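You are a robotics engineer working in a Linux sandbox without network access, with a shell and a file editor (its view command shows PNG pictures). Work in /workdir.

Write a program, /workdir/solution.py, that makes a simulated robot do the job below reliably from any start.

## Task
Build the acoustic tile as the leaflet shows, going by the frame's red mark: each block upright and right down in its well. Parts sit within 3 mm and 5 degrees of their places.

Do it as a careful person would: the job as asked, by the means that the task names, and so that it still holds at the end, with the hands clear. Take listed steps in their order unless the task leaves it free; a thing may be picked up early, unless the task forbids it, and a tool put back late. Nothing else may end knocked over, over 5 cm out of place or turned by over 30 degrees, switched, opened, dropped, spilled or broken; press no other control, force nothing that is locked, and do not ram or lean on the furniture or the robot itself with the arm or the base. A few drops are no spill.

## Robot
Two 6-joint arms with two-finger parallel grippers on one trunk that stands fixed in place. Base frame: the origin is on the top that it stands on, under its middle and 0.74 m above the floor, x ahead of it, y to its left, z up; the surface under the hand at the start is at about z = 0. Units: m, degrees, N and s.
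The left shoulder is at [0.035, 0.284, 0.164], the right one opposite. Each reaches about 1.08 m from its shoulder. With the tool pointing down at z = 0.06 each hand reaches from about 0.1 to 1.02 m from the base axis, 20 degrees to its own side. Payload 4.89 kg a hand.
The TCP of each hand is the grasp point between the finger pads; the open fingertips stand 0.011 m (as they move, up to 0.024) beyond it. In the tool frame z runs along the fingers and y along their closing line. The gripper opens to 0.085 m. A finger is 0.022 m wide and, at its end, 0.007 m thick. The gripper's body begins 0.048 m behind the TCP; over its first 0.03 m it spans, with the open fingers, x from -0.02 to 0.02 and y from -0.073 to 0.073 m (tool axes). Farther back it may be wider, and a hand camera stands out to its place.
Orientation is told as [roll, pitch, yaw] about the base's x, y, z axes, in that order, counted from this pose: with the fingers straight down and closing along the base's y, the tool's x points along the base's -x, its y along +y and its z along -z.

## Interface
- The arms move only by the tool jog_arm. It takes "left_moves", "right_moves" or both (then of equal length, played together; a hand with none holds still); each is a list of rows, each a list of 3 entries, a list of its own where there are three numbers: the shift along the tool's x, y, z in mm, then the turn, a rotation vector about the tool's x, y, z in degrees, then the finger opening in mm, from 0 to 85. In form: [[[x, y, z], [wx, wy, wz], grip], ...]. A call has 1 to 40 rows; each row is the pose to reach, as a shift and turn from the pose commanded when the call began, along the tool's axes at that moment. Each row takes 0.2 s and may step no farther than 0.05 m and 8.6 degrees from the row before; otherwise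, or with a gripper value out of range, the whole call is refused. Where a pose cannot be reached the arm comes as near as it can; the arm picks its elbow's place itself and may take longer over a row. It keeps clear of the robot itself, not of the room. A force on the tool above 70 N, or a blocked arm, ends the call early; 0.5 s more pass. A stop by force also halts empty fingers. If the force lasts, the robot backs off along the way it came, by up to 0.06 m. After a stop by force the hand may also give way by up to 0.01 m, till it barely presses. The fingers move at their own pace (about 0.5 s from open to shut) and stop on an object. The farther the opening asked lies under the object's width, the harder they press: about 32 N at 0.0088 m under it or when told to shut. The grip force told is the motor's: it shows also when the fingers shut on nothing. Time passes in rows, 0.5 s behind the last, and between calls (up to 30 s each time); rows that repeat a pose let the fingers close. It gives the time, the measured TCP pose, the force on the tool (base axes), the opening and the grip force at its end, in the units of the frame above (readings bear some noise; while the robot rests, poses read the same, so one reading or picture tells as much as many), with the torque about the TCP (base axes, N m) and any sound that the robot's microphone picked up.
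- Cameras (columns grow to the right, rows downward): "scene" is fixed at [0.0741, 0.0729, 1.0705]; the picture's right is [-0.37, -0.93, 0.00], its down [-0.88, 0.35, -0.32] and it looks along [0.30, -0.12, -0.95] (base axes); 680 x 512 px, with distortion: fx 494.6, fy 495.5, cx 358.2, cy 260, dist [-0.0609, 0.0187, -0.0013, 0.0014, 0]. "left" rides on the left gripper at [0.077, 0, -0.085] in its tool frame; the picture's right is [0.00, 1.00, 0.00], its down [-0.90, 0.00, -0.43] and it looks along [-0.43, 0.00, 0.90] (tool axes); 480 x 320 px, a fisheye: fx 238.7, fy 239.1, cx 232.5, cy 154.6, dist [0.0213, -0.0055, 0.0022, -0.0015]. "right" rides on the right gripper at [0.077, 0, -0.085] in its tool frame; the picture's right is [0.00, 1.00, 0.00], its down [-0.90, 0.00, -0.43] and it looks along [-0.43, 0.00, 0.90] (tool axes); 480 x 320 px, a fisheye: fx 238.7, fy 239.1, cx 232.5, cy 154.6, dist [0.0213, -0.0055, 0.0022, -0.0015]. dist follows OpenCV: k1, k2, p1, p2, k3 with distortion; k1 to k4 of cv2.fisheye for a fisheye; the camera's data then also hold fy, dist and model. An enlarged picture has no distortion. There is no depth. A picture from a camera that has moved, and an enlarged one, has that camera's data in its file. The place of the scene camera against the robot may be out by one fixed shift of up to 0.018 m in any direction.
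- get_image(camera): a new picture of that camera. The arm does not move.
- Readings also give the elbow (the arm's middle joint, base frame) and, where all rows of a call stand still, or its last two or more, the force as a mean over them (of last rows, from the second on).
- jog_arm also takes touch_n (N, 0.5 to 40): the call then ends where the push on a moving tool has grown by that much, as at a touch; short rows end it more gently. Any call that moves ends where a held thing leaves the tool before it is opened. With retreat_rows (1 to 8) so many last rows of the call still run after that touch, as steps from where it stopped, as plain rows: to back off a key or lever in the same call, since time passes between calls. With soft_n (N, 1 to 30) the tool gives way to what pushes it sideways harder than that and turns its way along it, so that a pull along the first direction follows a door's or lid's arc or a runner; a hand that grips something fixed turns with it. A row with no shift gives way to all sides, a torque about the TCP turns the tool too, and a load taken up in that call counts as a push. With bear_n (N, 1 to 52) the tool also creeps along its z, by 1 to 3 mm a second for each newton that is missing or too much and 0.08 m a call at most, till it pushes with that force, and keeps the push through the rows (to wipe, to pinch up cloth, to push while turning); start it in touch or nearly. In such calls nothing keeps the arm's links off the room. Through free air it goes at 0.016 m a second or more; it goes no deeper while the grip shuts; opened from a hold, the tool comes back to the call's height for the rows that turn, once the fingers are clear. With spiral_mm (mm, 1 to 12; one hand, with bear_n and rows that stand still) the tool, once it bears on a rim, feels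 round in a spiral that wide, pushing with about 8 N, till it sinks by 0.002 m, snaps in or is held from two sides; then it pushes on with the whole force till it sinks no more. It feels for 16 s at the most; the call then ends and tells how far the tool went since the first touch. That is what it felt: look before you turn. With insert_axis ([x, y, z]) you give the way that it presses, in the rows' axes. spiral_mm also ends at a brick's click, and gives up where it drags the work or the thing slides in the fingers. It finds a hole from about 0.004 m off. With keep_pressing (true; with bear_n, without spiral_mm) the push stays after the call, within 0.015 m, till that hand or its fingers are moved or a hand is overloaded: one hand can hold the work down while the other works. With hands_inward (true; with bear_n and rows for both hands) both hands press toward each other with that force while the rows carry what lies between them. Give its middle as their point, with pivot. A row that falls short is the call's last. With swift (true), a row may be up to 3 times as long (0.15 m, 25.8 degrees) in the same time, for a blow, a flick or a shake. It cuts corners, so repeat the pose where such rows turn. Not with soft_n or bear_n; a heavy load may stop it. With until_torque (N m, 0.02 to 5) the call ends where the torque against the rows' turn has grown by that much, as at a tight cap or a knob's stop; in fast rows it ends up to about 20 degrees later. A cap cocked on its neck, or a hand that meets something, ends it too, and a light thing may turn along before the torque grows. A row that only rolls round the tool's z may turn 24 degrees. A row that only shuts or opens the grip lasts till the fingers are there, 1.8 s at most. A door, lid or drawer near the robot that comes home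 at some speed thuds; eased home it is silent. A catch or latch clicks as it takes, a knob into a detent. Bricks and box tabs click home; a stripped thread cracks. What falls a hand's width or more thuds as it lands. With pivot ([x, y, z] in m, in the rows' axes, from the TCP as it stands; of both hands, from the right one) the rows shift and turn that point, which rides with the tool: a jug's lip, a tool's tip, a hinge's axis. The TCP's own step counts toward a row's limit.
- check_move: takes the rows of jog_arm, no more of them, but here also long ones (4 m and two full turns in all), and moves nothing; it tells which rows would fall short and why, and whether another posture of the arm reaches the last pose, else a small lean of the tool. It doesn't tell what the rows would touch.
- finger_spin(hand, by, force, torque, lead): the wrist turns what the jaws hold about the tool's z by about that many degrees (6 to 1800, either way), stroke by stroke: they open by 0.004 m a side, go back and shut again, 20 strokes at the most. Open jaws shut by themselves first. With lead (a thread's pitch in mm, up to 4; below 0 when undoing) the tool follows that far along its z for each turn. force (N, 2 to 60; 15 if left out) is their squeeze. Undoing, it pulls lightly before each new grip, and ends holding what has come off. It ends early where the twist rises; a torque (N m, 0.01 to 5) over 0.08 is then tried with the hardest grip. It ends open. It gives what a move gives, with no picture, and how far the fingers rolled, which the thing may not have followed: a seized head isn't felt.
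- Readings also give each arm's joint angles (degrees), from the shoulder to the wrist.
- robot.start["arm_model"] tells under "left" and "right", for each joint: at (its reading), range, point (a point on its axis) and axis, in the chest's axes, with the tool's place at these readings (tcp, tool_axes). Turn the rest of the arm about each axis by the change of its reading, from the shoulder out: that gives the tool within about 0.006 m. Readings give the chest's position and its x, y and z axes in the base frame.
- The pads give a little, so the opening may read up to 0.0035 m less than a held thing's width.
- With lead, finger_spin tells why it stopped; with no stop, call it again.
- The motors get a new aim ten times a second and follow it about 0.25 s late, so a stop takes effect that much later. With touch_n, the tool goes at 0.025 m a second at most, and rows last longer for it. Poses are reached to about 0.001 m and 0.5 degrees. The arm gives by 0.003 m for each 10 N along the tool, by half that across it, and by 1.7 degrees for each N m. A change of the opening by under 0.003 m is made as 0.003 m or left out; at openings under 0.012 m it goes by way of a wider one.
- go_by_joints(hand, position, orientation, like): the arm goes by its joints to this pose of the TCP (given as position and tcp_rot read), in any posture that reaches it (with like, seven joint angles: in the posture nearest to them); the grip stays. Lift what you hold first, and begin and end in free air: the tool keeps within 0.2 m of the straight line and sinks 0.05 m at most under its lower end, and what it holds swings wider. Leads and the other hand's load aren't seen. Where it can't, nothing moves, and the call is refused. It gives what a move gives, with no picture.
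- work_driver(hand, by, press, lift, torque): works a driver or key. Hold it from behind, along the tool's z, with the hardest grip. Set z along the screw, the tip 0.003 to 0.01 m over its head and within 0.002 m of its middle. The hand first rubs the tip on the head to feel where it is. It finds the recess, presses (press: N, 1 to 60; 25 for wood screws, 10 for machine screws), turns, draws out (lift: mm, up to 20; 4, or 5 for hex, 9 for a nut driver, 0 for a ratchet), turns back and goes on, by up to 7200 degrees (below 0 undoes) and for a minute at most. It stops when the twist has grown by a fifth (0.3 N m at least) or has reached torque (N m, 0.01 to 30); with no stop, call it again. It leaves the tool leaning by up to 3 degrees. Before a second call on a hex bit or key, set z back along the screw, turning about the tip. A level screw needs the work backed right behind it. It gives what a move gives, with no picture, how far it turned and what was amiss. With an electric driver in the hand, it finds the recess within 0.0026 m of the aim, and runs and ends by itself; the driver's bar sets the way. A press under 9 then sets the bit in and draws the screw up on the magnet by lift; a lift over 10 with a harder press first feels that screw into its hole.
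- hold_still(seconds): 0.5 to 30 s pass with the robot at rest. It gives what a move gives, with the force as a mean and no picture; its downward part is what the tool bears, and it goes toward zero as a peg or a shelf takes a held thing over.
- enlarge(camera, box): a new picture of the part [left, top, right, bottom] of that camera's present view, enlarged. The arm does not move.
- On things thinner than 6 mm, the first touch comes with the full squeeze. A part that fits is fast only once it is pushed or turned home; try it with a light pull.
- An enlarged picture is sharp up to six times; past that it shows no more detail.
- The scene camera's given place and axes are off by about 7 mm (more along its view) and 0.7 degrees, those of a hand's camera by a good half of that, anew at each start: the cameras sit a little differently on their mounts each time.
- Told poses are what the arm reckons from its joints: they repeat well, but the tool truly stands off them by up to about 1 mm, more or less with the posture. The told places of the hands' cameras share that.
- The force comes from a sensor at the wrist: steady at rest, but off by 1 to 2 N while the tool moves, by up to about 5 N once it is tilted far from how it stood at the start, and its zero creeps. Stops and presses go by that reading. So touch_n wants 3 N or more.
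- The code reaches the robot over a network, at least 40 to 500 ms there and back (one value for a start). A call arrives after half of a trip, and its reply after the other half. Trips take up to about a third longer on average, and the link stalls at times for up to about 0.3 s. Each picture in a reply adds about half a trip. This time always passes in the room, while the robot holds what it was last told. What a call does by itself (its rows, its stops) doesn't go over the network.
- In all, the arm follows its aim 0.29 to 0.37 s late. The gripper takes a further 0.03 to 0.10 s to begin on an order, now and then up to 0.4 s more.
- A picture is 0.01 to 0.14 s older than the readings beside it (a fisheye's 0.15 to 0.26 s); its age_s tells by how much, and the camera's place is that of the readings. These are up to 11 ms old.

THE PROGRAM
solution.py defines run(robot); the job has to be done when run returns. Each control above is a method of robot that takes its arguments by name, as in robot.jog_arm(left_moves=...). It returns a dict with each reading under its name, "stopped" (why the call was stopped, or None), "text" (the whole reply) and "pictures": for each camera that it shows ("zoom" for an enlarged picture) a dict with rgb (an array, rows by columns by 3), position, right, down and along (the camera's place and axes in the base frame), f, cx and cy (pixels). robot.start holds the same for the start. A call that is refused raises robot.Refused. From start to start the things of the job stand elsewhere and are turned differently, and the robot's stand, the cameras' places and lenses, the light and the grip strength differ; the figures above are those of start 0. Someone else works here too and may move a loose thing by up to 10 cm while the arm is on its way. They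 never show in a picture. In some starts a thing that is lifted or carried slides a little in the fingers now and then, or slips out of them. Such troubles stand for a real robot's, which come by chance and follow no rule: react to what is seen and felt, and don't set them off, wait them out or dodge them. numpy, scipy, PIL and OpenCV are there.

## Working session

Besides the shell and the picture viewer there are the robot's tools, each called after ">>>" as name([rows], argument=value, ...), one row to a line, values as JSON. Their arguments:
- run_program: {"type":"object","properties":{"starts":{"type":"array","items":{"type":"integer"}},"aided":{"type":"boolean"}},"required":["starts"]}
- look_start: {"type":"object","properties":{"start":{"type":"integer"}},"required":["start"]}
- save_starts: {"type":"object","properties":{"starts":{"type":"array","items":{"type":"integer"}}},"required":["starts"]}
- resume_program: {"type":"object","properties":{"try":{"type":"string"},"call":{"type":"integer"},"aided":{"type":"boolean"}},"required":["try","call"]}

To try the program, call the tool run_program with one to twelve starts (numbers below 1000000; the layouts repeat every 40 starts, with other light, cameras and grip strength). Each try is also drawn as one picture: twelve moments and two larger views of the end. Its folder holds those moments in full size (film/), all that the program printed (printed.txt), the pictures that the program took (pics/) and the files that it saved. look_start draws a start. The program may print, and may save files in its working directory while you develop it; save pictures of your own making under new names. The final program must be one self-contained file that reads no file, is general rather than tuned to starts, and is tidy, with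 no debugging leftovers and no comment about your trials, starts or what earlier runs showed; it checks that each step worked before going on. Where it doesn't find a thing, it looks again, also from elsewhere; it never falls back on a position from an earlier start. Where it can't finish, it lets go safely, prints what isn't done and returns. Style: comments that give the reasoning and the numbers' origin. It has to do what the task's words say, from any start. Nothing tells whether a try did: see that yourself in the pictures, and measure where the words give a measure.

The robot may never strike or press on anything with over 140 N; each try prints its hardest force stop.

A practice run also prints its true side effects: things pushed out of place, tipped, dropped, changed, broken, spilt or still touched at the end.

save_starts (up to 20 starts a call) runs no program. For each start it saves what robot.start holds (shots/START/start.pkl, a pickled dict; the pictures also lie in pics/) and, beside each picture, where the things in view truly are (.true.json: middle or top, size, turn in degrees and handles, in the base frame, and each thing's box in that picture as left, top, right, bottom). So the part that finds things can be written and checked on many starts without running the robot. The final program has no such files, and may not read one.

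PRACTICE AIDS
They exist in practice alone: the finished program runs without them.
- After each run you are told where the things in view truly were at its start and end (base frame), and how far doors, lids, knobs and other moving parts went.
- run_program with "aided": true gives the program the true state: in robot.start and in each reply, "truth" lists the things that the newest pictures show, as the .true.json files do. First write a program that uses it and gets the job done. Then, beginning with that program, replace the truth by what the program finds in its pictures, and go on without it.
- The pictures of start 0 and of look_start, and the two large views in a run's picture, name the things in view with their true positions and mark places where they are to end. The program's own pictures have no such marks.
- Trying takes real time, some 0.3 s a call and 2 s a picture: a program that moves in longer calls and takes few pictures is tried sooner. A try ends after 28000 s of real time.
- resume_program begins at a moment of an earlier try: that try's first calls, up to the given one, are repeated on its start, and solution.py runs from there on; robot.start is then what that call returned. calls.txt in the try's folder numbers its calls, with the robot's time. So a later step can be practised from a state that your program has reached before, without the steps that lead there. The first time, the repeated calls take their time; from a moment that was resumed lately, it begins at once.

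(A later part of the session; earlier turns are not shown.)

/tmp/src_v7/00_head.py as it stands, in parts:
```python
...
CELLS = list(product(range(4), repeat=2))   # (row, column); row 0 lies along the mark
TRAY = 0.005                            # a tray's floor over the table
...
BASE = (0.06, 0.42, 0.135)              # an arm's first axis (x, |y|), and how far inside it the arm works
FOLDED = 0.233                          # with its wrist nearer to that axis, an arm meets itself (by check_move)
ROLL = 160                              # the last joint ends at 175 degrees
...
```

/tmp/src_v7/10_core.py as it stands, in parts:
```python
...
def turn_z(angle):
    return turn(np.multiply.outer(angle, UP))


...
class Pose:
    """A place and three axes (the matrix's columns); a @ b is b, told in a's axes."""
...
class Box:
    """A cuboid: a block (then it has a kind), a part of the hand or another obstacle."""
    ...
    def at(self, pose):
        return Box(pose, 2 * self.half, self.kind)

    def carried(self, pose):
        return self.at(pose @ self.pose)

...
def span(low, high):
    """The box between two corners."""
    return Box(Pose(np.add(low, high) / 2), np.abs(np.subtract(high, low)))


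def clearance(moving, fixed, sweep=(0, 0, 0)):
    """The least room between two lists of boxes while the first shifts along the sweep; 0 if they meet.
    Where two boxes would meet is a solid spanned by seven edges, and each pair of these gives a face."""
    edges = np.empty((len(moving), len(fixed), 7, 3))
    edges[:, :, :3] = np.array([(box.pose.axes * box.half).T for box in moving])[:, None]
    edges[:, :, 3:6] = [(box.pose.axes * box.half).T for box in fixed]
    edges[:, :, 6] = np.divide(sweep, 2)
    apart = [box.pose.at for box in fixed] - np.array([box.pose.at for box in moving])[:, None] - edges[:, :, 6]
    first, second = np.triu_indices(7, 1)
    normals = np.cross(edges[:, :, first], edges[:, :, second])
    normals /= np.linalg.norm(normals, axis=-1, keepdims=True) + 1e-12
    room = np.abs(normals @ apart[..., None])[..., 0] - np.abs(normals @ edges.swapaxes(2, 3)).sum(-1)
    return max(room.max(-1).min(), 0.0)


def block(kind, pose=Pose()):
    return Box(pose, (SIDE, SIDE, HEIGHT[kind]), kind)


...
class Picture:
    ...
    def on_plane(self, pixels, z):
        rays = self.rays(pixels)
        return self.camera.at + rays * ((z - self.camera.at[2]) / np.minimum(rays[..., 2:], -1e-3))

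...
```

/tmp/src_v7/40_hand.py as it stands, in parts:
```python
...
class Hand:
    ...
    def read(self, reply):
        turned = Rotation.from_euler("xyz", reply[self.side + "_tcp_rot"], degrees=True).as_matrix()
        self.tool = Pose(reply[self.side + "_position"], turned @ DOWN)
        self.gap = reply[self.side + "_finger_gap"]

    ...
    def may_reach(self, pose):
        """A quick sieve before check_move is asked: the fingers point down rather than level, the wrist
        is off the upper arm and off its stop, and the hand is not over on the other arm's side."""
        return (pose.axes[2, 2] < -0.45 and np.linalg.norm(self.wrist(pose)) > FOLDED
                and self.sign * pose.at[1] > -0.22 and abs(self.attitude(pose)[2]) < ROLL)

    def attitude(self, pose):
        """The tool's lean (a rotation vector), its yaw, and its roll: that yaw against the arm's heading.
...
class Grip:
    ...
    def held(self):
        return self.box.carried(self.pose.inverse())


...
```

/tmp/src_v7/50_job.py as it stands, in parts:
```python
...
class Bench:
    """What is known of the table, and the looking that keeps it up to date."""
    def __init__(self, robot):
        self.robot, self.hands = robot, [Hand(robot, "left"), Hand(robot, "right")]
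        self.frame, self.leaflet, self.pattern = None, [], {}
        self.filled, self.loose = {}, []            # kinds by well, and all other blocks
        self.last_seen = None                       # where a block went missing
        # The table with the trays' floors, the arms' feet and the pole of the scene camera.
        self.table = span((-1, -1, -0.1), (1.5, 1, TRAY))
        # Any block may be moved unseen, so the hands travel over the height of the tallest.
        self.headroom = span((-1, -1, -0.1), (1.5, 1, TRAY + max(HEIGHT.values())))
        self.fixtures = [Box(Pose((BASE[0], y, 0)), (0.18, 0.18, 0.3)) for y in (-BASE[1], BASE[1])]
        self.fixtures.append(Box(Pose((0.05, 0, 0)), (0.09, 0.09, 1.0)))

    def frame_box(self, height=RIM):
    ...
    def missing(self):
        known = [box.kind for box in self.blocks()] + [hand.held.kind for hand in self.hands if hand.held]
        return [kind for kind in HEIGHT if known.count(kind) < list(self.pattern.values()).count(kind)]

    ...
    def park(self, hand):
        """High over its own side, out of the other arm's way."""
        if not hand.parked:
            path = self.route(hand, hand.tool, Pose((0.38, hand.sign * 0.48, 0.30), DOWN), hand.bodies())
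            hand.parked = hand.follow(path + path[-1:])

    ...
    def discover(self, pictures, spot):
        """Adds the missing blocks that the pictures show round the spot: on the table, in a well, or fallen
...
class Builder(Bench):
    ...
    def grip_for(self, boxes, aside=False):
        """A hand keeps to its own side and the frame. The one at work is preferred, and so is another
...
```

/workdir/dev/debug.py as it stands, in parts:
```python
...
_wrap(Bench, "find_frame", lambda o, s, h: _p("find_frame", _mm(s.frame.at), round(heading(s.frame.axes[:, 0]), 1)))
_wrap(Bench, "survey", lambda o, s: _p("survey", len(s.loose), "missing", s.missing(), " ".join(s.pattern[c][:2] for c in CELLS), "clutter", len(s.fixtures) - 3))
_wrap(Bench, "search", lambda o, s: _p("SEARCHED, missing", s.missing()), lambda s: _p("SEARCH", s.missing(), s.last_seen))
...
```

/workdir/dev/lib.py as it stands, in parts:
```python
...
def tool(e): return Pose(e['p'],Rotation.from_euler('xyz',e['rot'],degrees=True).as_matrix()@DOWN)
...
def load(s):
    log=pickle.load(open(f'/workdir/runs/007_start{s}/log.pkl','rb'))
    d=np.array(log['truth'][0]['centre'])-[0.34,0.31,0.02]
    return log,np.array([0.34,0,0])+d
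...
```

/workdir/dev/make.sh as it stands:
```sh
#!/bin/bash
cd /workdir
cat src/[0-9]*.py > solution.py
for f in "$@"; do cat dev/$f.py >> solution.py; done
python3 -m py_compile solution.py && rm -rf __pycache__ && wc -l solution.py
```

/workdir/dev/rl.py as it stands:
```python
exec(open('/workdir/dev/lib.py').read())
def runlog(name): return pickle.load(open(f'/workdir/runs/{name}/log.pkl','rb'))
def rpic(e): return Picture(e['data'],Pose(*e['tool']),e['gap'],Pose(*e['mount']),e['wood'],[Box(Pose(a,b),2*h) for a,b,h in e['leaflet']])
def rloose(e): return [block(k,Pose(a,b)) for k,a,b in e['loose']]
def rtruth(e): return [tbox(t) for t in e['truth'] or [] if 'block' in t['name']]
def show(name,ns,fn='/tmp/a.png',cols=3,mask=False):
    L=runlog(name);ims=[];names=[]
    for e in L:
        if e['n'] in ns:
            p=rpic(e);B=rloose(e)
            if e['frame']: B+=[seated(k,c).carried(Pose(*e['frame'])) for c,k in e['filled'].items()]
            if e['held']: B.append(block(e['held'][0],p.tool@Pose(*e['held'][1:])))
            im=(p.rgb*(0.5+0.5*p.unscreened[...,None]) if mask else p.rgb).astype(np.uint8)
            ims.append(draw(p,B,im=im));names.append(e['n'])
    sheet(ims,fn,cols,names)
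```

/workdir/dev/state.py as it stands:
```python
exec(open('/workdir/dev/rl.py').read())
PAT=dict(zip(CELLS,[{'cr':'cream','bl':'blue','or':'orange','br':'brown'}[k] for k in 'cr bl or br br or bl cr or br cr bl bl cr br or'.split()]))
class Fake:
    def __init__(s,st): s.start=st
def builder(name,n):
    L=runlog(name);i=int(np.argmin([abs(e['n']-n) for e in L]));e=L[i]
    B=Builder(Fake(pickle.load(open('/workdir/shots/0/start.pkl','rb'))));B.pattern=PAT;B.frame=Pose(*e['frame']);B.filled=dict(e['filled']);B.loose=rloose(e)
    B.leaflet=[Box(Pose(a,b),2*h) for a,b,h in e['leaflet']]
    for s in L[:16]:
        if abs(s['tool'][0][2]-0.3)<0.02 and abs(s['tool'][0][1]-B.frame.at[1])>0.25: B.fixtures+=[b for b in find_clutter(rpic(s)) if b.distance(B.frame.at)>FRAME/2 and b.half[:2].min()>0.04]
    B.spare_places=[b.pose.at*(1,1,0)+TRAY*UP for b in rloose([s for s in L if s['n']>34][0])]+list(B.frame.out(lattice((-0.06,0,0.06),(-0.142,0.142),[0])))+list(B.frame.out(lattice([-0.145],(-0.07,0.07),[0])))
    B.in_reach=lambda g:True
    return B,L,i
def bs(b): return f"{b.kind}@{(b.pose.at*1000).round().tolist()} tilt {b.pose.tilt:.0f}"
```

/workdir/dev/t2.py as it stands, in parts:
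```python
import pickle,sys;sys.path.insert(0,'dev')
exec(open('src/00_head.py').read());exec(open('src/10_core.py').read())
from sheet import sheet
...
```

View /tmp/a.png

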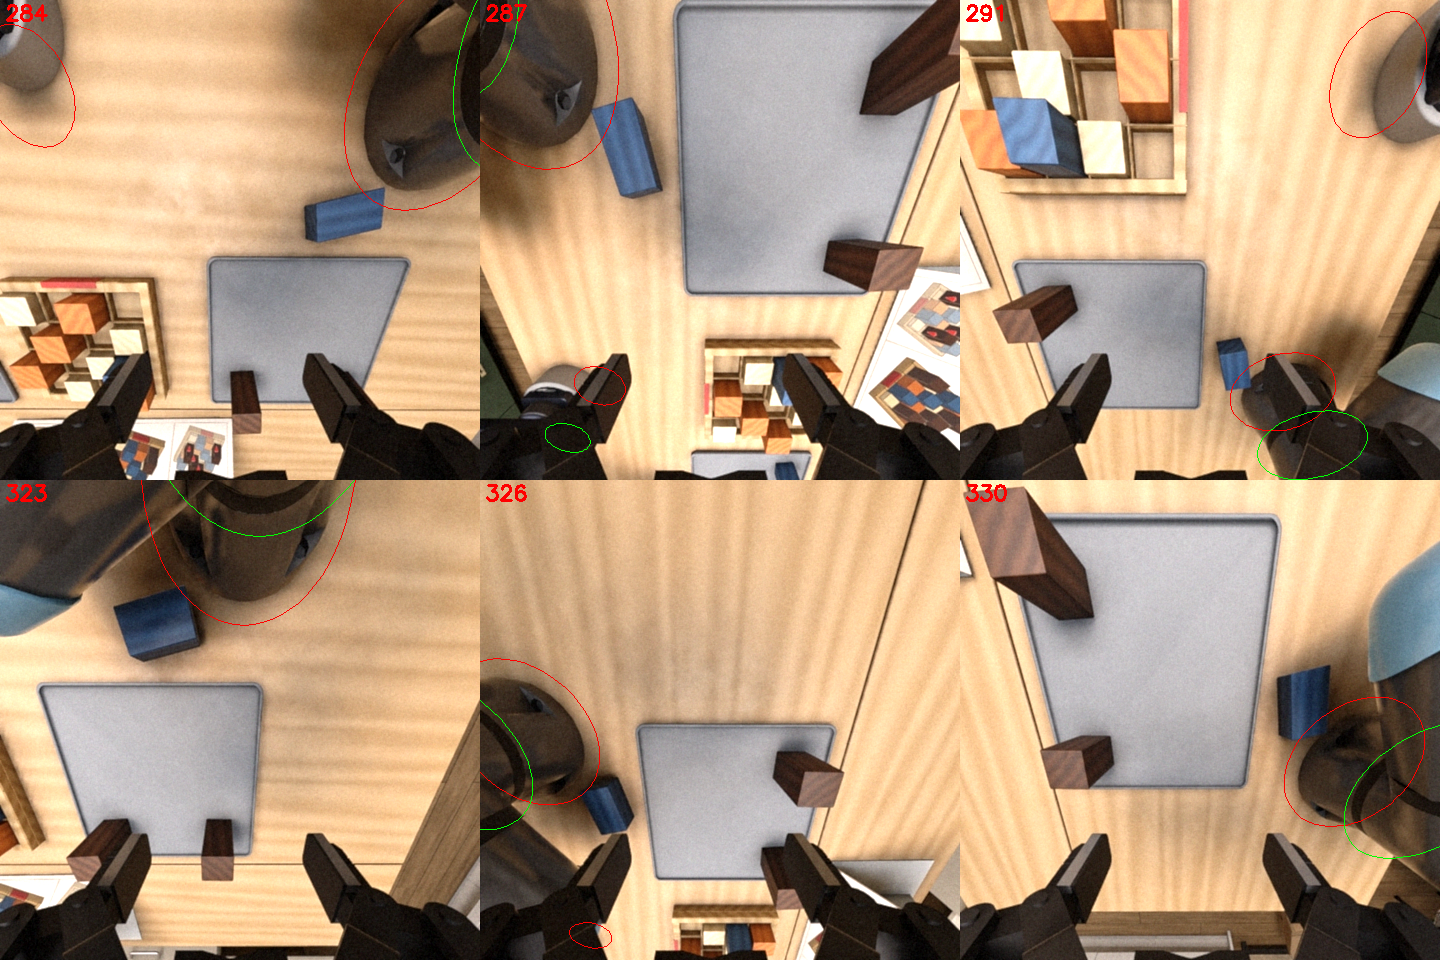

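```bash
cd /workdir && cat > dev/t30.py <<'E'
exec(open('/workdir/dev/state.py').read())
L={e['n']:e for e in runlog('016_start109')}
for n,pts in ((284,[(365,130),(380,178),(410,190),(440,182),(372,80)]),(287,[(117,60),(100,130),(70,146),(30,135)]),(326,[(104,270),(85,305),(80,220)])):
    P=rpic(L[n]).on_plane(np.array(pts,float),0.003);print(n,np.linalg.norm(P[:,:2]-(0.06,0.42),axis=1).round(3))
for n,pts in ((284,[(63,35),(55,72),(30,91),(5,80)]),(291,[(414,95),(425,60),(425,130),(455,142),(445,35)]),(287,[(45,392),(75,366),(100,372)])):
    P=rpic(L[n]).on_plane(np.array(pts,float),0.0);print(n,P[:,:2].round(3).tolist(),np.linalg.norm(P[:,:2],axis=1).round(3))
E
python3 dev/t30.py
```

```text
284 [0.075 0.076 0.075 0.072 0.079]
287 [0.076 0.077 0.076 0.072]
326 [0.076 0.071 0.08 ]
284 [[0.012, 0.048], [0.036, 0.032], [0.05, 0.002], [0.042, -0.02]] [0.049 0.048 0.05  0.047]
291 [[0.048, 0.011], [0.047, -0.014], [0.025, 0.039], [-0.012, 0.049], [0.035, -0.03]] [0.049 0.049 0.046 0.05  0.046]
287 [[-0.09, -0.014], [-0.017, 0.045], [0.023, 0.032]] [0.091 0.048 0.039]
```

```bash
cd /workdir && python3 dev/odd.py 016_start100 016_start106 | grep -v "discover . [0-9.]*s \[\] \[\]" | grep -v "would fall" | cut -c1-170 | head -120
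```

```text
== 016_start100
[  67.7 #41]   PICK FAILED 0.0562
[  67.7 #41] SEARCH ['cream'] [ 0.26302044 -0.43934999  0.0182177 ]
[  75.1 #47]   discover 2 0.5s ['cream@[277.5, -358.7, 18.9] tilt0.0 yaw86 ERR[-0.5, 1.3, -1.1] truetilt 0'] []
[ 153.5 #93] FORCED SLIP at [339.6, 259.4, 119.0] cream
[ 154.5 #94]   SLIPPED [339.8, 259.5, 159.4]
[ 154.5 #94] SEARCH ['cream'] [0.3398 0.2595 0.1594]
[ 156.7 #97]   discover 1 0.6s ['cream@[339.4, 259.0, 18.1] tilt0.0 yaw3 ERR[-0.6, -1.0, -1.9] truetilt 0'] []
[ 291.9 #179] SOUND heard thud
[ 293.4 #180] FORCED SLIP at [361.8, -116.8, 164.7] orange
[ 294.4 #181]   SLIPPED [362.2, -116.3, 127.1]
[ 294.4 #181] SEARCH ['orange'] [ 0.3622 -0.1163  0.1271]
[ 300.9 #187]   discover 2 2.6s ['orange@[350.9, -126.9, 57.6] tilt85.6 yaw-2 ERR[-0.1, 4.1, 2.6] truetilt 1'] []
[ 334.2 #192]   GONE ['blue@[416.7, 259.4, 39.3] tilt0.0 yaw4', 'brown@[417.2, 178.5, 48.0] tilt0.0 yaw1']
[ 334.2 #192]   PICK FAILED 0.0562
[ 334.2 #192] SEARCH ['blue', 'brown'] [0.41673259 0.25939105 0.03931441]
[ 343.6 #196]   discover 1 1.2s ['brown@[416.5, 178.4, 48.2] tilt0.0 yaw4 ERR[-0.5, -1.6, -1.8] truetilt 0', 'blue@[416.9, 258.9, 37.4] tilt0.0 yaw92 ERR[-0.1, -1.1, -2.6
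[ 379.4 #202] SHORT [1.0, 6.1, 0.7] clock: 379.4
[ 380.5 #204] SHORT [1.0, 6.1, 0.7] clock: 380.5
[ 380.5 #204]   PICK FAILED 0.0565
[ 380.5 #204] SEARCH ['orange'] [ 0.35078552 -0.12705856  0.05626905]
[ 381.6 #205] SHORT [-29.0, -683.4, -160.6] clock: 381.6
[ 382.7 #207] SHORT [-29.0, -683.4, -160.7] clock: 382.7
[ 383.8 #209] SHORT [-29.0, -683.4, -160.6] clock: 383.8
[ 384.9 #211] SHORT [-29.0, -683.4, -160.7] clock: 384.9
[ 386.0 #213] SHORT [-29.0, -683.4, -160.7] clock: 386.0
[ 387.1 #215] SHORT [-29.0, -683.4, -160.6] clock: 387.1
[ 388.2 #217] SHORT [-29.0, -683.4, -160.7] clock: 388.2
[ 389.4 #219] SHORT [-29.0, -683.4, -160.7] clock: 389.4
[ 390.4 #221] SHORT [-29.0, -683.4, -160.7] clock: 390.4
[ 393.0 #229] SHORT [-29.0, -683.4, -160.7] clock: 393.0
[ 394.1 #231] SHORT [-29.0, -683.4, -160.7] clock: 394.1
[ 395.2 #233] SHORT [-29.0, -683.4, -160.7] clock: 395.2
[ 396.3 #235] SHORT [-29.0, -683.4, -160.7] clock: 396.3
[ 397.4 #237] SHORT [-29.0, -683.4, -160.7] clock: 397.4
[ 398.5 #239] SHORT [-29.0, -683.4, -160.7] clock: 398.5
[ 400.4 #247] SHORT [-29.0, -683.4, -160.7] clock: 400.4
[ 405.8 #251] SHORT [-29.1, -682.5, -34.0] clock: 405.8
[ 413.1 #255] SHORT [-29.7, -680.9, -30.6] clock: 413.1
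[ 423.4 #260] SHORT [-29.9, -680.4, -26.3] clock: 423.4
[ 428.7 #264] SHORT [-30.0, -678.8, -22.0] clock: 428.7
[ 436.8 #268] SHORT [-30.6, -677.8, -19.0] clock: 436.8
[ 519.6 #315] SHORT [1.4, 0.9, 8.1] clock: 519.6
[ 521.9 #318]   lowered [-0.0, 0.2, 62.5] 0.5 [0.8, -0.5, 1.8] 0.04
[ 525.1 #321] SHORT [0.7, 1.0, 6.7] clock: 525.1
[ 527.5 #324]   lowered [0.7, -0.3, 62.3] 0.4 [0.0, -1.6, 3.0] 0.04
[ 530.5 #327] SHORT [1.1, 0.6, 7.0] clock: 530.5
[ 533.0 #330]   lowered [0.6, -0.2, 62.9] 0.2 [0.5, -0.6, 2.0] 0.04
[ 546.5 #341]   let go; None orange@[263.1, -279.4, 30.0] tilt0.0 yaw-0 filled 6 loose 9 MISSING ['orange']
[ 563.9 #351] SHORT [1.4, 1.5, 8.0] clock: 563.9
[ 566.2 #354]   lowered [0.3, 0.5, 63.4] 0.5 [2.0, -0.1, 2.7] 0.04
[ 569.3 #357] SHORT [0.9, 0.8, 8.0] clock: 569.3
[ 572.0 #360]   lowered [0.3, 0.3, 63.0] 0.4 [0.7, -1.2, 1.4] 0.04
[ 575.0 #363] SHORT [1.7, 0.3, 7.4] clock: 575.0
[ 577.3 #366]   lowered [0.2, -0.6, 63.4] 0.4 [0.9, 0.0, 1.4] 0.04
[ 593.6 #378]   let go; None orange@[340.0, -440.1, 30.0] tilt0.0 yaw-90 filled 6 loose 9 MISSING ['orange']
[ 616.2 #389] SHORT [1.9, 0.7, 8.0] clock: 616.2
[ 618.7 #392]   lowered [0.8, 0.1, 62.5] 0.3 [0.9, -0.9, 1.2] 0.04
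[ 621.8 #395] SHORT [1.5, 1.0, 6.7] clock: 621.8
[ 624.1 #398]   lowered [0.4, -0.4, 63.3] 0.5 [1.1, 0.5, 2.4] 0.04
[ 627.2 #401] SHORT [1.0, 1.3, 7.6] clock: 627.2
[ 629.7 #404]   lowered [0.5, 0.1, 63.0] 0.3 [0.6, -0.9, 2.0] 0.04
[ 642.4 #414]   let go; None orange@[340.0, -279.3, 30.0] tilt0.0 yaw-0 filled 6 loose 9 MISSING ['orange']
[ 659.4 #424] SHORT [1.8, 0.7, 8.3] clock: 659.4
[ 661.7 #427]   lowered [0.7, 0.6, 62.7] 0.7 [1.5, -0.9, 2.5] 0.04
[ 664.8 #430] SHORT [0.6, 0.5, 7.0] clock: 664.8
[ 667.1 #433]   lowered [0.4, 0.2, 62.7] 0.3 [0.8, -1.6, 2.0] 0.04
[ 670.4 #436] SHORT [1.7, 0.4, 7.2] clock: 670.4
[ 672.8 #439]   lowered [0.4, -0.5, 63.6] 0.3 [0.6, -0.8, 1.6] 0.04
[ 686.1 #449]   let go; None orange@[262.3, 179.6, 30.0] tilt0.0 yaw-0 filled 6 loose 9 MISSING ['orange']
[ 724.0 #468] SEARCH ['orange'] [ 0.31781533 -0.07208159  0.04122248]
[ 741.5 #476]   discover 2 1.7s ['orange@[353.7, -130.6, 54.3] tilt0.3 yaw-3 ERR[0.7, 0.4, -0.7] truetilt 1'] []
[ 842.1 #539] SOUND heard thud
[ 843.6 #540] FORCED SLIP at [363.1, 16.6, 155.7] blue
[ 844.6 #541]   SLIPPED [362.8, 17.0, 155.7]
[ 844.6 #541] SEARCH ['blue'] [0.3628 0.017  0.1557]
[ 846.6 #544]   discover 1 0.3s [] [(2, 3)]
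[ 947.4 #607] SOUND heard thud
[ 948.9 #608] FORCED SLIP at [352.0, -203.9, 206.1] brown
[ 949.9 #609]   SLIPPED [323.3, -134.6, 205.3]
[ 949.9 #609] SEARCH ['brown'] [ 0.3233 -0.1346  0.2053]
[ 951.9 #612]   discover 1 0.5s ['brown@[269.7, -270.6, 23.5] tilt90.0 yaw15 ERR[0.7, 0.4, -1.5] truetilt 90'] []
[1016.5 #649]   let go; None brown@[340.2, -358.4, 50.0] tilt0.0 yaw90 filled 15 loose 1
== 016_start106
[ 128.4 #64] SOUND heard thud
[ 130.3 #65] FORCED SLIP at [331.8, 173.0, 160.3] cream
[ 131.5 #66]   SLIPPED [324.0, 102.7, 159.6]
[ 131.5 #66] SEARCH ['cream'] [0.324  0.1027 0.1596]
[ 139.3 #72]   discover 2 2.1s ['cream@[337.7, 263.9, 26.2] tilt13.8 yaw-32 ERR[-0.3, -1.1, 1.2] truetilt 90'] []
[ 160.5 #79]   PICK FAILED 0.0525
[ 160.5 #79] SEARCH ['cream'] [0.33766502 0.2633413  0.02654752]
[ 170.4 #85]   discover 2 0.5s ['cream@[337.9, 264.6, 23.5] tilt90.0 yaw59 ERR[-0.1, -0.4, -1.5] truetilt 90'] []
[ 223.2 #108]   GONE ['blue@[415.8, -280.7, 37.4] tilt0.0 yaw95']
[ 223.2 #108]   PICK FAILED 0.0488
[ 223.2 #108] SEARCH ['blue'] [ 0.41578883 -0.28073402  0.03744141]
[ 227.5 #111]   discover 1 0.8s ['blue@[403.9, -308.2, 38.2] tilt0.0 yaw7 ERR[-1.1, -1.2, -1.8] truetilt 0'] []
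[ 301.1 #148]   let go; None cream@[339.5, 259.9, 25.0] tilt90.0 yaw-134 filled 3 loose 13
[ 332.1 #165]   let go; None cream@[262.8, 340.7, 25.0] tilt90.0 yaw-131 filled 3 loose 13
[ 371.9 #188]   let go; None cream@[194.3, 18.9, 20.0] tilt90.0 yaw-134 filled 3 loose 13
[ 414.7 #207]   held moved [-3.0, 1.1, 1.6] turn 0.1 merit 1.00 in tool [-3.5, 1.1, 21.5] ERR[-0.5, -0.6, -1.2] truetilt 0
[ 429.9 #215]   let go; None cream@[337.9, -280.9, 20.0] tilt0.0 yaw-90 filled 3 loose 13
[ 489.2 #245] SOUND heard thud
[ 491.1 #246] FORCED SLIP at [292.4, -231.6, 165.3] orange
[ 492.4 #247]   SLIPPED [333.1, -166.7, 165.2]
[ 492.4 #247] SEARCH ['orange'] [ 0.3331 -0.1667  0.1652]
[ 494.6 #250]   discover 1 0.5s ['orange@[273.6, -267.6, 28.2] tilt0.0 yaw-2 ERR[-0.4, -1.6, -1.8] truetilt 0'] []
[ 691.0 #351] FORCED SLIP at [317.6, -28.1, 197.9] blue
[ 692.2 #352]   SLIPPED [316.6, -27.7, 188.9]
[ 692.2 #352] SEARCH ['blue'] [ 0.3166 -0.0277  0.1889]
[ 700.2 #358]   discover 2 3.9s ['blue@[295.2, 98.7, 26.5] tilt89.8 yaw111 ERR[0.2, -0.3, 0.5] truetilt 90'] []
[ 729.3 #370]   held moved [0.2, -0.1, 4.9] turn 0.2 merit 1.00 in tool [0.5, -0.1, 34.9] ERR[0.2, 0.2, -0.7] truetilt 1
[ 819.5 #418]   let go; None blue@[262.1, 180.1, 25.0] tilt90.0 yaw90 filled 11 loose 5
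[ 868.9 #445]   let go; None blue@[339.2, 179.3, 25.0] tilt90.0 yaw90 filled 11 loose 5
[ 912.5 #464]   let go; None blue@[417.2, 258.8, 40.0] tilt0.0 yaw90 filled 11 loose 5
[ 933.6 #474] STOP stopped in row 7 (left hand): the held thing left the tool; the commanded pose is now the measured one [0.3929, 0.1905, 0.1979] [0.1, -1.0, 0.4] 0.0289
[ 933.6 #474] SOUND heard thud
[ 934.8 #475]   SLIPPED [392.9, 190.5, 197.9]
[ 934.8 #475] SEARCH ['blue'] [0.3929 0.1905 0.1979]
[ 939.5 #478]   discover 1 0.4s ['blue@[433.9, 225.5, 38.5] tilt0.0 yaw17 ERR[-0.1, -0.5, -1.5] truetilt 0'] []
[1068.5 #546] FORCED SLIP at [415.9, -360.4, 160.3] brown
```

```bash
cd /workdir && awk -F'#' '{split($2,a,"]"); if (a[1]>=186 && a[1]<=208) print}' runs/016_start100/dbg.txt | cut -c1-260 | head -60; sed -n 195,212p runs/016_start100/calls.txt | cut -c1-260
```

```text
[ 300.9 #187]   discover 2 2.6s ['orange@[350.9, -126.9, 57.6] tilt85.6 yaw-2 ERR[-0.1, 4.1, 2.6] truetilt 1'] []
[ 300.9 #187] SEARCHED, missing []
[ 300.9 #188] check: right hand would fall short: row 11, 12, 13, 14, 15, 16, 17, 18, 19, 20, 21 (row 11: joint 6 at its end (1 is at the shoulder); short by 0.005 m and 102.0 degrees; anothe
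[ 300.9 #189] check: right hand would fall short: row 11, 12, 13, 14, 15, 16, 17, 18, 19, 20 (row 11: joint 6 at its end (1 is at the shoulder); short by 0.005 m and 87.0 degrees; another pos
[ 300.9 #190] plan  26.8s right orange@[350.9, -126.9, 57.6] tilt85.6 yaw-2 cost 7.2 tilt 34 yaw 87 open 56 held [-7.8, -0.0, 25.0]
[ 334.2 #192]   GONE ['blue@[416.7, 259.4, 39.3] tilt0.0 yaw4', 'brown@[417.2, 178.5, 48.0] tilt0.0 yaw1']
[ 334.2 #192]   PICK FAILED 0.0562
[ 334.2 #192] SEARCH ['blue', 'brown'] [0.41673259 0.25939105 0.03931441]
[ 343.6 #196]   discover 1 1.2s ['brown@[416.5, 178.4, 48.2] tilt0.0 yaw4 ERR[-0.5, -1.6, -1.8] truetilt 0', 'blue@[416.9, 258.9, 37.4] tilt0.0 yaw92 ERR[-0.1, -1.1, -2.6] truetilt 0'] []
[ 343.6 #196] SEARCHED, missing []
[ 343.6 #197] check: left hand would fall short: row 7, 8, 9, 10, 11 (row 7: the arm would meet the other arm; short by 0.078 m and 17.0 degrees; another posture of the arm reaches the last p
[ 343.6 #198] check: left hand would fall short: row 11, 12, 13, 14, 15 (row 11: the arm would meet the other arm; short by 0.022 m and 3.0 degrees; another posture of the arm reaches the las
[ 343.6 #199] plan  25.9s left orange@[351.6, -127.7, 57.3] tilt85.1 yaw-2 cost 6.8 tilt 34 yaw -92 open 56 held [7.8, 0.0, 24.8]
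[ 379.4 #202] SHORT [1.0, 6.1, 0.7] clock: 379.4
[ 380.5 #204] SHORT [1.0, 6.1, 0.7] clock: 380.5
[ 380.5 #204]   PICK FAILED 0.0565
[ 380.5 #204] SEARCH ['orange'] [ 0.35078552 -0.12705856  0.05626905]
[ 381.6 #205] SHORT [-29.0, -683.4, -160.6] clock: 381.6
[ 381.6 #206] check: right hand would fall short: row 2, 3, 4, 5, 6, 7, 8, 9, 10, 11, 12, 13, 14, 15 (row 2: the arm would meet the other arm; short by 0.02 m and 0.0 degrees; no clear postur
[ 382.7 #207] SHORT [-29.0, -683.4, -160.7] clock: 382.7
[ 382.7 #208] check: right hand would fall short: row 2, 3, 4, 5, 6, 7, 8, 9, 10, 11, 12, 13, 14, 15, 16, 17, 18 (row 2: the arm would meet the other arm; short by 0.015 m and 4.0 degrees; no
195 343.6 s jog_arm
196 343.7 s enlarge
197 370.8 s check_move
198 371.0 s check_move
199 371.2 s check_move
200 376.6 s jog_arm
201 376.9 s enlarge
202 379.4 s jog_arm
203 379.5 s enlarge
204 380.5 s jog_arm
205 381.6 s jog_arm
206 381.7 s check_move
207 382.7 s jog_arm
208 382.8 s check_move
209 383.8 s jog_arm
210 383.9 s check_move
211 384.9 s jog_arm
212 385.0 s check_move
```

```bash
cd /workdir && awk -F'#' '{split($2,a,"]"); if (a[1]>=238 && a[1]<=316) print}' runs/016_start100/dbg.txt | cut -c1-300 | head -70; python3 - <<'E'
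exec(open('/workdir/dev/state.py').read())
for e in runlog('016_start100'):
    if 185<e['n']<300: 
        t=Pose(*e['tool']);print(e['n'],e['side'],t.at.round(3),t.axes[:,2].round(2),t.axes[:,0].round(2))
E
```

```text
[ 397.4 #238] check: right hand would fall short: row 2, 3, 4, 5, 6, 7, 8, 9, 10, 11, 12, 13, 14, 15, 16, 17, 18 (row 2: the arm would meet the other arm; short by 0.005 m and 4.0 degrees; no
[ 398.5 #239] SHORT [-29.0, -683.4, -160.7] clock: 398.5
[ 398.5 #240] check: right hand would fall short: row 2, 3, 4, 5, 6, 7, 8, 9, 10, 11, 12, 13, 14, 15, 16, 17, 18 (row 2: the arm would meet the other arm; short by 0.005 m and 4.0 degrees; no
[ 398.5 #241] check: left hand would fall short: row 1, 2, 3 (row 1: the arm would meet the other arm; short by 0.018 m and 0.0 degrees; another posture of the arm reaches the last pose)
[ 398.5 #242] check: left hand would fall short: row 1, 2, 3 (row 1: the arm would meet the other arm; short by 0.018 m and 0.0 degrees; another posture of the arm reaches the last pose)
[ 398.5 #243] check: left hand would fall short: row 1, 2, 17 (row 1: the arm would meet the other arm; short by 0.018 m and 0.0 degrees; another posture of the arm reaches the last pose)
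[ 398.5 #244] check: left hand would fall short: row 1, 2, 3 (row 1: the arm would meet the other arm; short by 0.018 m and 0.0 degrees; another posture of the arm reaches the last pose)
[ 398.5 #245] check: left hand would fall short: row 1, 2, 3 (row 1: the arm would meet the other arm; short by 0.018 m and 0.0 degrees; another posture of the arm reaches the last pose)
[ 398.5 #246] check: left hand would fall short: row 1, 2, 17 (row 1: the arm would meet the other arm; short by 0.018 m and 0.0 degrees; another posture of the arm reaches the last pose)
[ 400.4 #247] SHORT [-29.0, -683.4, -160.7] clock: 400.4
[ 403.7 #250]   discover 1 0.1s [] []
[ 405.8 #251] SHORT [-29.1, -682.5, -34.0] clock: 405.8
[ 409.8 #254]   discover 2 2.1s [] []
[ 413.1 #255] SHORT [-29.7, -680.9, -30.6] clock: 413.1
[ 420.1 #259]   discover 3 2.1s [] []
[ 423.4 #260] SHORT [-29.9, -680.4, -26.3] clock: 423.4
[ 427.4 #263]   discover 1 0.1s [] []
[ 428.7 #264] SHORT [-30.0, -678.8, -22.0] clock: 428.7
[ 432.8 #267]   discover 2 2.8s [] []
[ 436.8 #268] SHORT [-30.6, -677.8, -19.0] clock: 436.8
[ 436.8 #269] check: right hand would fall short: row 13 (row 13: joint 6 at its end (1 is at the shoulder); short by 0.001 m and 158.0 degrees; another posture of the arm reaches the last po
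[ 447.0 #273]   discover 1 0.2s [] []
[ 451.5 #276]   discover 2 0.7s [] []
[ 459.6 #280]   discover 3 1.0s [] []
[ 465.0 #283]   discover 1 0.3s [] []
[ 469.6 #286]   discover 2 0.6s [] []
[ 469.6 #287] check: left hand would fall short: row 13 (row 13: joint 6 at its end (1 is at the shoulder); short by 0.001 m and 123.0 degrees; another posture of the arm reaches the last pos
[ 474.6 #290]   discover 1 0.2s [] []
[ 479.1 #293]   discover 2 0.7s [] []
[ 479.1 #294] check: left hand would fall short: row 13 (row 13: joint 6 at its end (1 is at the shoulder); short by 0.002 m and 136.0 degrees; another posture of the arm reaches the last pos
[ 484.2 #297]   discover 1 0.2s [] []
[ 488.7 #300]   discover 2 1.6s [] []
[ 497.6 #304]   discover 3 0.7s [] []
[ 497.6 #304] SEARCHED, missing ['orange']
[ 503.2 #306] plan  0.2s right orange@[339.9, -439.3, 28.8] tilt0.0 yaw4 cost 3.8 tilt 0 yaw 4 open 56 held [0.0, 0.0, 31.1]
[ 515.1 #313]   picked 0.04
[ 519.6 #315] SHORT [1.4, 0.9, 8.1] clock: 519.6
[ 519.6 #316]   held moved [0.1, 0.7, 0.6] turn 0.1 merit 1.00 in tool [-0.3, 0.7, 31.7] ERR[0.1, 0.6, -0.5] truetilt 1
[ 519.6 #316]   frame [340.3, -49.6, -0.2] -0.1 share 0.93 seen 104.4975343863208
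187 right [ 0.362 -0.116  0.21 ] [ 0.    0.01 -1.  ] [-0.   -1.   -0.01]
192 right [ 0.353 -0.192  0.141] [-0.02  0.56 -0.83] [-0.05 -0.83 -0.55]
196 left [0.417 0.26  0.21 ] [-0.  0. -1.] [-1.  0.  0.]
201 left [ 0.352 -0.193  0.139] [ 0.    0.56 -0.83] [0.03 0.83 0.56]
203 left [ 0.351 -0.203  0.139] [ 0.01  0.65 -0.76] [0.04 0.76 0.65]
250 right [ 0.46 -0.6   0.21] [-0. -0. -1.] [-1. -0.  0.]
254 right [ 0.46 -0.6   0.21] [-0. -0. -1.] [-0.01 -1.    0.  ]
259 right [ 0.46  -0.599  0.21 ] [-0.  0. -1.] [-0.  1.  0.]
263 right [ 0.3  -0.6   0.21] [ 0.    0.01 -1.  ] [-1.  0. -0.]
267 right [ 0.3  -0.6   0.21] [ 0. -0. -1.] [-0. -1.  0.]
273 left [0.459 0.4   0.209] [-0.01 -0.   -1.  ] [-1.   -0.    0.01]
276 left [0.459 0.4   0.21 ] [ 0.  0. -1.] [-0.  1.  0.]
280 left [0.46 0.4  0.21] [ 0. -0. -1.] [-0. -1.  0.]
283 left [0.3  0.4  0.21] [-0. -0. -1.] [-1. -0.  0.]
286 left [0.3  0.4  0.21] [-0. -0. -1.] [ 0.  1. -0.]
290 left [0.459 0.6   0.212] [-0.  0. -1.] [-1. -0.  0.]
293 left [0.46 0.6  0.21] [ 0.  0. -1.] [-0.  1.  0.]
297 left [0.301 0.6   0.21 ] [-0. -0. -1.] [-1.  0.  0.]
```

```bash
cd /workdir && python3 - <<'E'
def sub(p,old,new):
    s=open(p).read(); assert s.count(old)==1,(p,old,s.count(old)); open(p,'w').write(s.replace(old,new))
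sub('src/10_core.py','''def clearance(moving, fixed, sweep=(0, 0, 0)):''','''def post(x, y, radius, height):
    """A round post on the table, as four boxes that make an octagon."""
    return [Box(Pose((x, y, height / 2), turn_z(yaw)), (2 * radius, 0.83 * radius, height)) for yaw in (0, 45, 90, 135)]


def clearance(moving, fixed, sweep=(0, 0, 0)):''')
sub('src/50_job.py','''        # The table with the trays' floors, the arms' feet and the pole of the scene camera.
        self.table = span((-1, -1, -0.1), (1.5, 1, TRAY))
''','''        self.table = span((-1, -1, -0.1), (1.5, 1, TRAY))       # with the trays' floors
''')
sub('src/50_job.py','''        self.fixtures = [Box(Pose((BASE[0], y, 0)), (0.18, 0.18, 0.3)) for y in (-BASE[1], BASE[1])]
        self.fixtures.append(Box(Pose((0.05, 0, 0)), (0.09, 0.09, 1.0)))
''','''        # The arms' feet and the pole of the scene camera, as the hand cameras measure them.
        self.fixtures = post(BASE[0], BASE[1], 0.076, 0.15) + post(BASE[0], -BASE[1], 0.076, 0.15) + post(0, 0, 0.05, 1.0)
''')
sub('src/50_job.py','hand.sign * 0.48, 0.30','hand.sign * 0.55, 0.30')
sub('src/40_hand.py','''        is off the upper arm and off its stop, and the hand is not over on the other arm's side."""
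        return (pose.axes[2, 2] < -0.45 and np.linalg.norm(self.wrist(pose)) > FOLDED
                and self.sign * pose.at[1] > -0.22 and abs(self.attitude(pose)[2]) < ROLL)
''','''        is off the upper arm and off its stop, and neither it nor the hand is over by the other arm."""
        wrist = self.wrist(pose)
        return (pose.axes[2, 2] < -0.45 and np.linalg.norm(wrist) > FOLDED and abs(self.attitude(pose)[2]) < ROLL
                and min(self.sign * pose.at[1], self.sign * wrist[1] + BASE[1]) > -0.22)
''')
sub('dev/debug.py','len(s.fixtures) - 3','len(s.fixtures) - 12')
E
cat > dev/t31.py <<'E'
exec(open('/workdir/dev/state.py').read())
B,L,i=builder('016_start109',284);P=[rpic(e) for e in L if e['n'] in (284,)]
B.discover(P,P[-1].tool.at*(1,1,0));print([bs(b) for b in B.loose],B.missing())
P=[rpic(e) for e in L if e['n'] in (284,287)]
B.discover(P,P[-1].tool.at*(1,1,0));print([bs(b) for b in B.loose],B.missing())
b=[b for b in B.loose if b.pose.tilt>45];B.wanted=b;t=time.time();g=B.grip_for(b)
print(time.time()-t,g and (g.hand.side,g.pose.at,g.pose.axes[:,2],g.cost,g.drop.at,g.drop.axes[:,2],g.held.carried(g.drop).pose.tilt))
E
python3 dev/t31.py; grep -h "^\[.*plan" runs/016*/dbg.txt | awk '{for(i=1;i<=NF;i++) if($i=="plan"){v=$(i+1); if(v=="ASIDE") v=$(i+2); print v+0}}' | sort -n | awk '{a[NR]=$1} END{print NR, a[int(NR/2)], a[int(NR*.9)], a[int(NR*.97)], a[NR]}'
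```

```text
['brown@[417.0, 390.0, 49.0] tilt 0', 'brown@[417.0, 230.0, 49.0] tilt 0', 'blue@[340.0, -309.0, 39.0] tilt 0', 'blue@[417.0, -230.0, 39.0] tilt 0', 'brown@[418.0, -390.0, 49.0] tilt 0', 'brown@[417.0, -310.0, 48.0] tilt 0', 'blue@[162.0, 332.0, 22.0] tilt 90'] []
['brown@[417.0, 390.0, 49.0] tilt 0', 'brown@[417.0, 230.0, 49.0] tilt 0', 'blue@[340.0, -309.0, 39.0] tilt 0', 'blue@[417.0, -230.0, 39.0] tilt 0', 'brown@[418.0, -390.0, 49.0] tilt 0', 'brown@[417.0, -310.0, 48.0] tilt 0', 'blue@[162.0, 332.0, 22.0] tilt 90'] []
4.97008752822876 ('left', array([0.16882464, 0.30208202, 0.03773958]), array([-0.12273043,  0.54555838, -0.82903757]), np.float64(8.39935760527091), array([ 0.3917125 , -0.06722957,  0.08149385]), array([ 0.82903723, -0.0007576 , -0.5591929 ]), np.float64(1.2074182697257333e-06))
263 0.4 2.1 8.5 26.8
```

```bash
cd /workdir && cat > dev/inject.py <<'E'


# ================================================================ DEV ONLY: state of an earlier try
_NAME, _N = "016_start109", 284
def _survey(s):
    L = _pk.load(open(f"/workdir/runs/{_NAME}/log.pkl", "rb")); e = [e for e in L if e["n"] <= _N][-1]
    s.pattern = dict(zip(CELLS, [{'cr':'cream','bl':'blue','or':'orange','br':'brown'}[k] for k in 'cr bl or br br or bl cr or br cr bl bl cr br or'.split()]))
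    s.frame, s.filled, s.loose = Pose(*e["frame"]), dict(e["filled"]), [block(k, Pose(a, b)) for k, a, b in e["loose"]]
    s.leaflet = [Box(Pose(a, b), 2 * h) for a, b, h in e["leaflet"]]
    for h in s.hands:
        m = [x for x in L if x["side"] == h.side][-1]; h.mount, h.wood = Pose(*m["mount"]), m["wood"]
    s.last_seen = np.array([0.24, 0.2, 0])
Bench.survey = _survey
E
dev/make.sh debug inject; sed -n 281,286p runs/016_start109/calls.txt
```

```text
1498 solution.py
281 471.8 s enlarge
282 475.2 s check_move
283 479.1 s jog_arm
284 479.2 s enlarge
285 480.1 s check_move
286 484.0 s jog_arm
```

>>> resume_program(try="016_start109", call=283, aided=true)

```text
start 109: the program ran to its end; ended at 759 s after 164 calls; force stops 0; side effects: none; picture: runs/017_start109/film.png
truly, at the start (base frame, m): cream block middle [0.34, 0.31, 0.02], turned -85.0 degrees; cream block middle [0.263, 0.39, 0.02], turned -90.0 degrees; cream block middle [0.34, -0.23, 0.02], turned -84.0 degrees; cream block middle [0.263, -0.39, 0.02], turned -95.0 degrees; orange block middle [0.34, 0.39, 0.03], turned -89.0 degrees; orange block middle [0.263, 0.23, 0.03], turned -92.0 degrees; orange block middle [0.34, -0.39, 0.03], turned -86.0 degrees; orange block middle [0.263, -0.23, 0.03], turned -94.0 degrees; blue block middle [0.417, 0.31, 0.04], turned -86.0 degrees; blue block middle [0.34, 0.23, 0.04], turned -89.0 degrees; blue block middle [0.417, -0.23, 0.04], turned -85.0 degrees; blue block middle [0.34, -0.31, 0.04], turned -90.0 degrees; brown block middle [0.417, 0.39, 0.05], turned -91.0 degrees; brown block middle [0.417, 0.23, 0.05], turned -87.0 degrees; brown block middle [0.417, -0.31, 0.05], turned -84.0 degrees; brown block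 middle [0.417, -0.39, 0.05], turned -92.0 degrees
truly, at the end (base frame, m): cream block middle [0.363, 0.023, 0.031], turned -90.0 degrees; cream block middle [0.319, 0.066, 0.031], turned -90.0 degrees; cream block middle [0.407, -0.022, 0.031], turned -90.0 degrees; cream block middle [0.274, -0.067, 0.031], turned -91.0 degrees; orange block middle [0.318, -0.022, 0.041], turned -89.0 degrees; orange block middle [0.407, 0.066, 0.041], turned -90.0 degrees; orange block middle [0.274, 0.022, 0.041], turned -90.0 degrees; orange block middle [0.363, -0.067, 0.041], turned -90.0 degrees; blue block middle [0.319, 0.023, 0.051], turned -90.0 degrees; blue block middle [0.363, 0.066, 0.051], turned -91.0 degrees; blue block middle [0.274, -0.022, 0.051], turned -90.0 degrees; blue block middle [0.407, -0.067, 0.051], turned -90.0 degrees; brown block middle [0.274, 0.067, 0.061], turned -90.0 degrees; brown block middle [0.407, 0.022, 0.061], turned -90.0 degrees; brown block middle [0.318, -0.066, 0.061], turned -90.0 degrees; brown block middle [0.363, -0.022, 0.061], turned -90.0 degrees
The tile is built: all 16 blocks were seen upright and right down in their wells.
```

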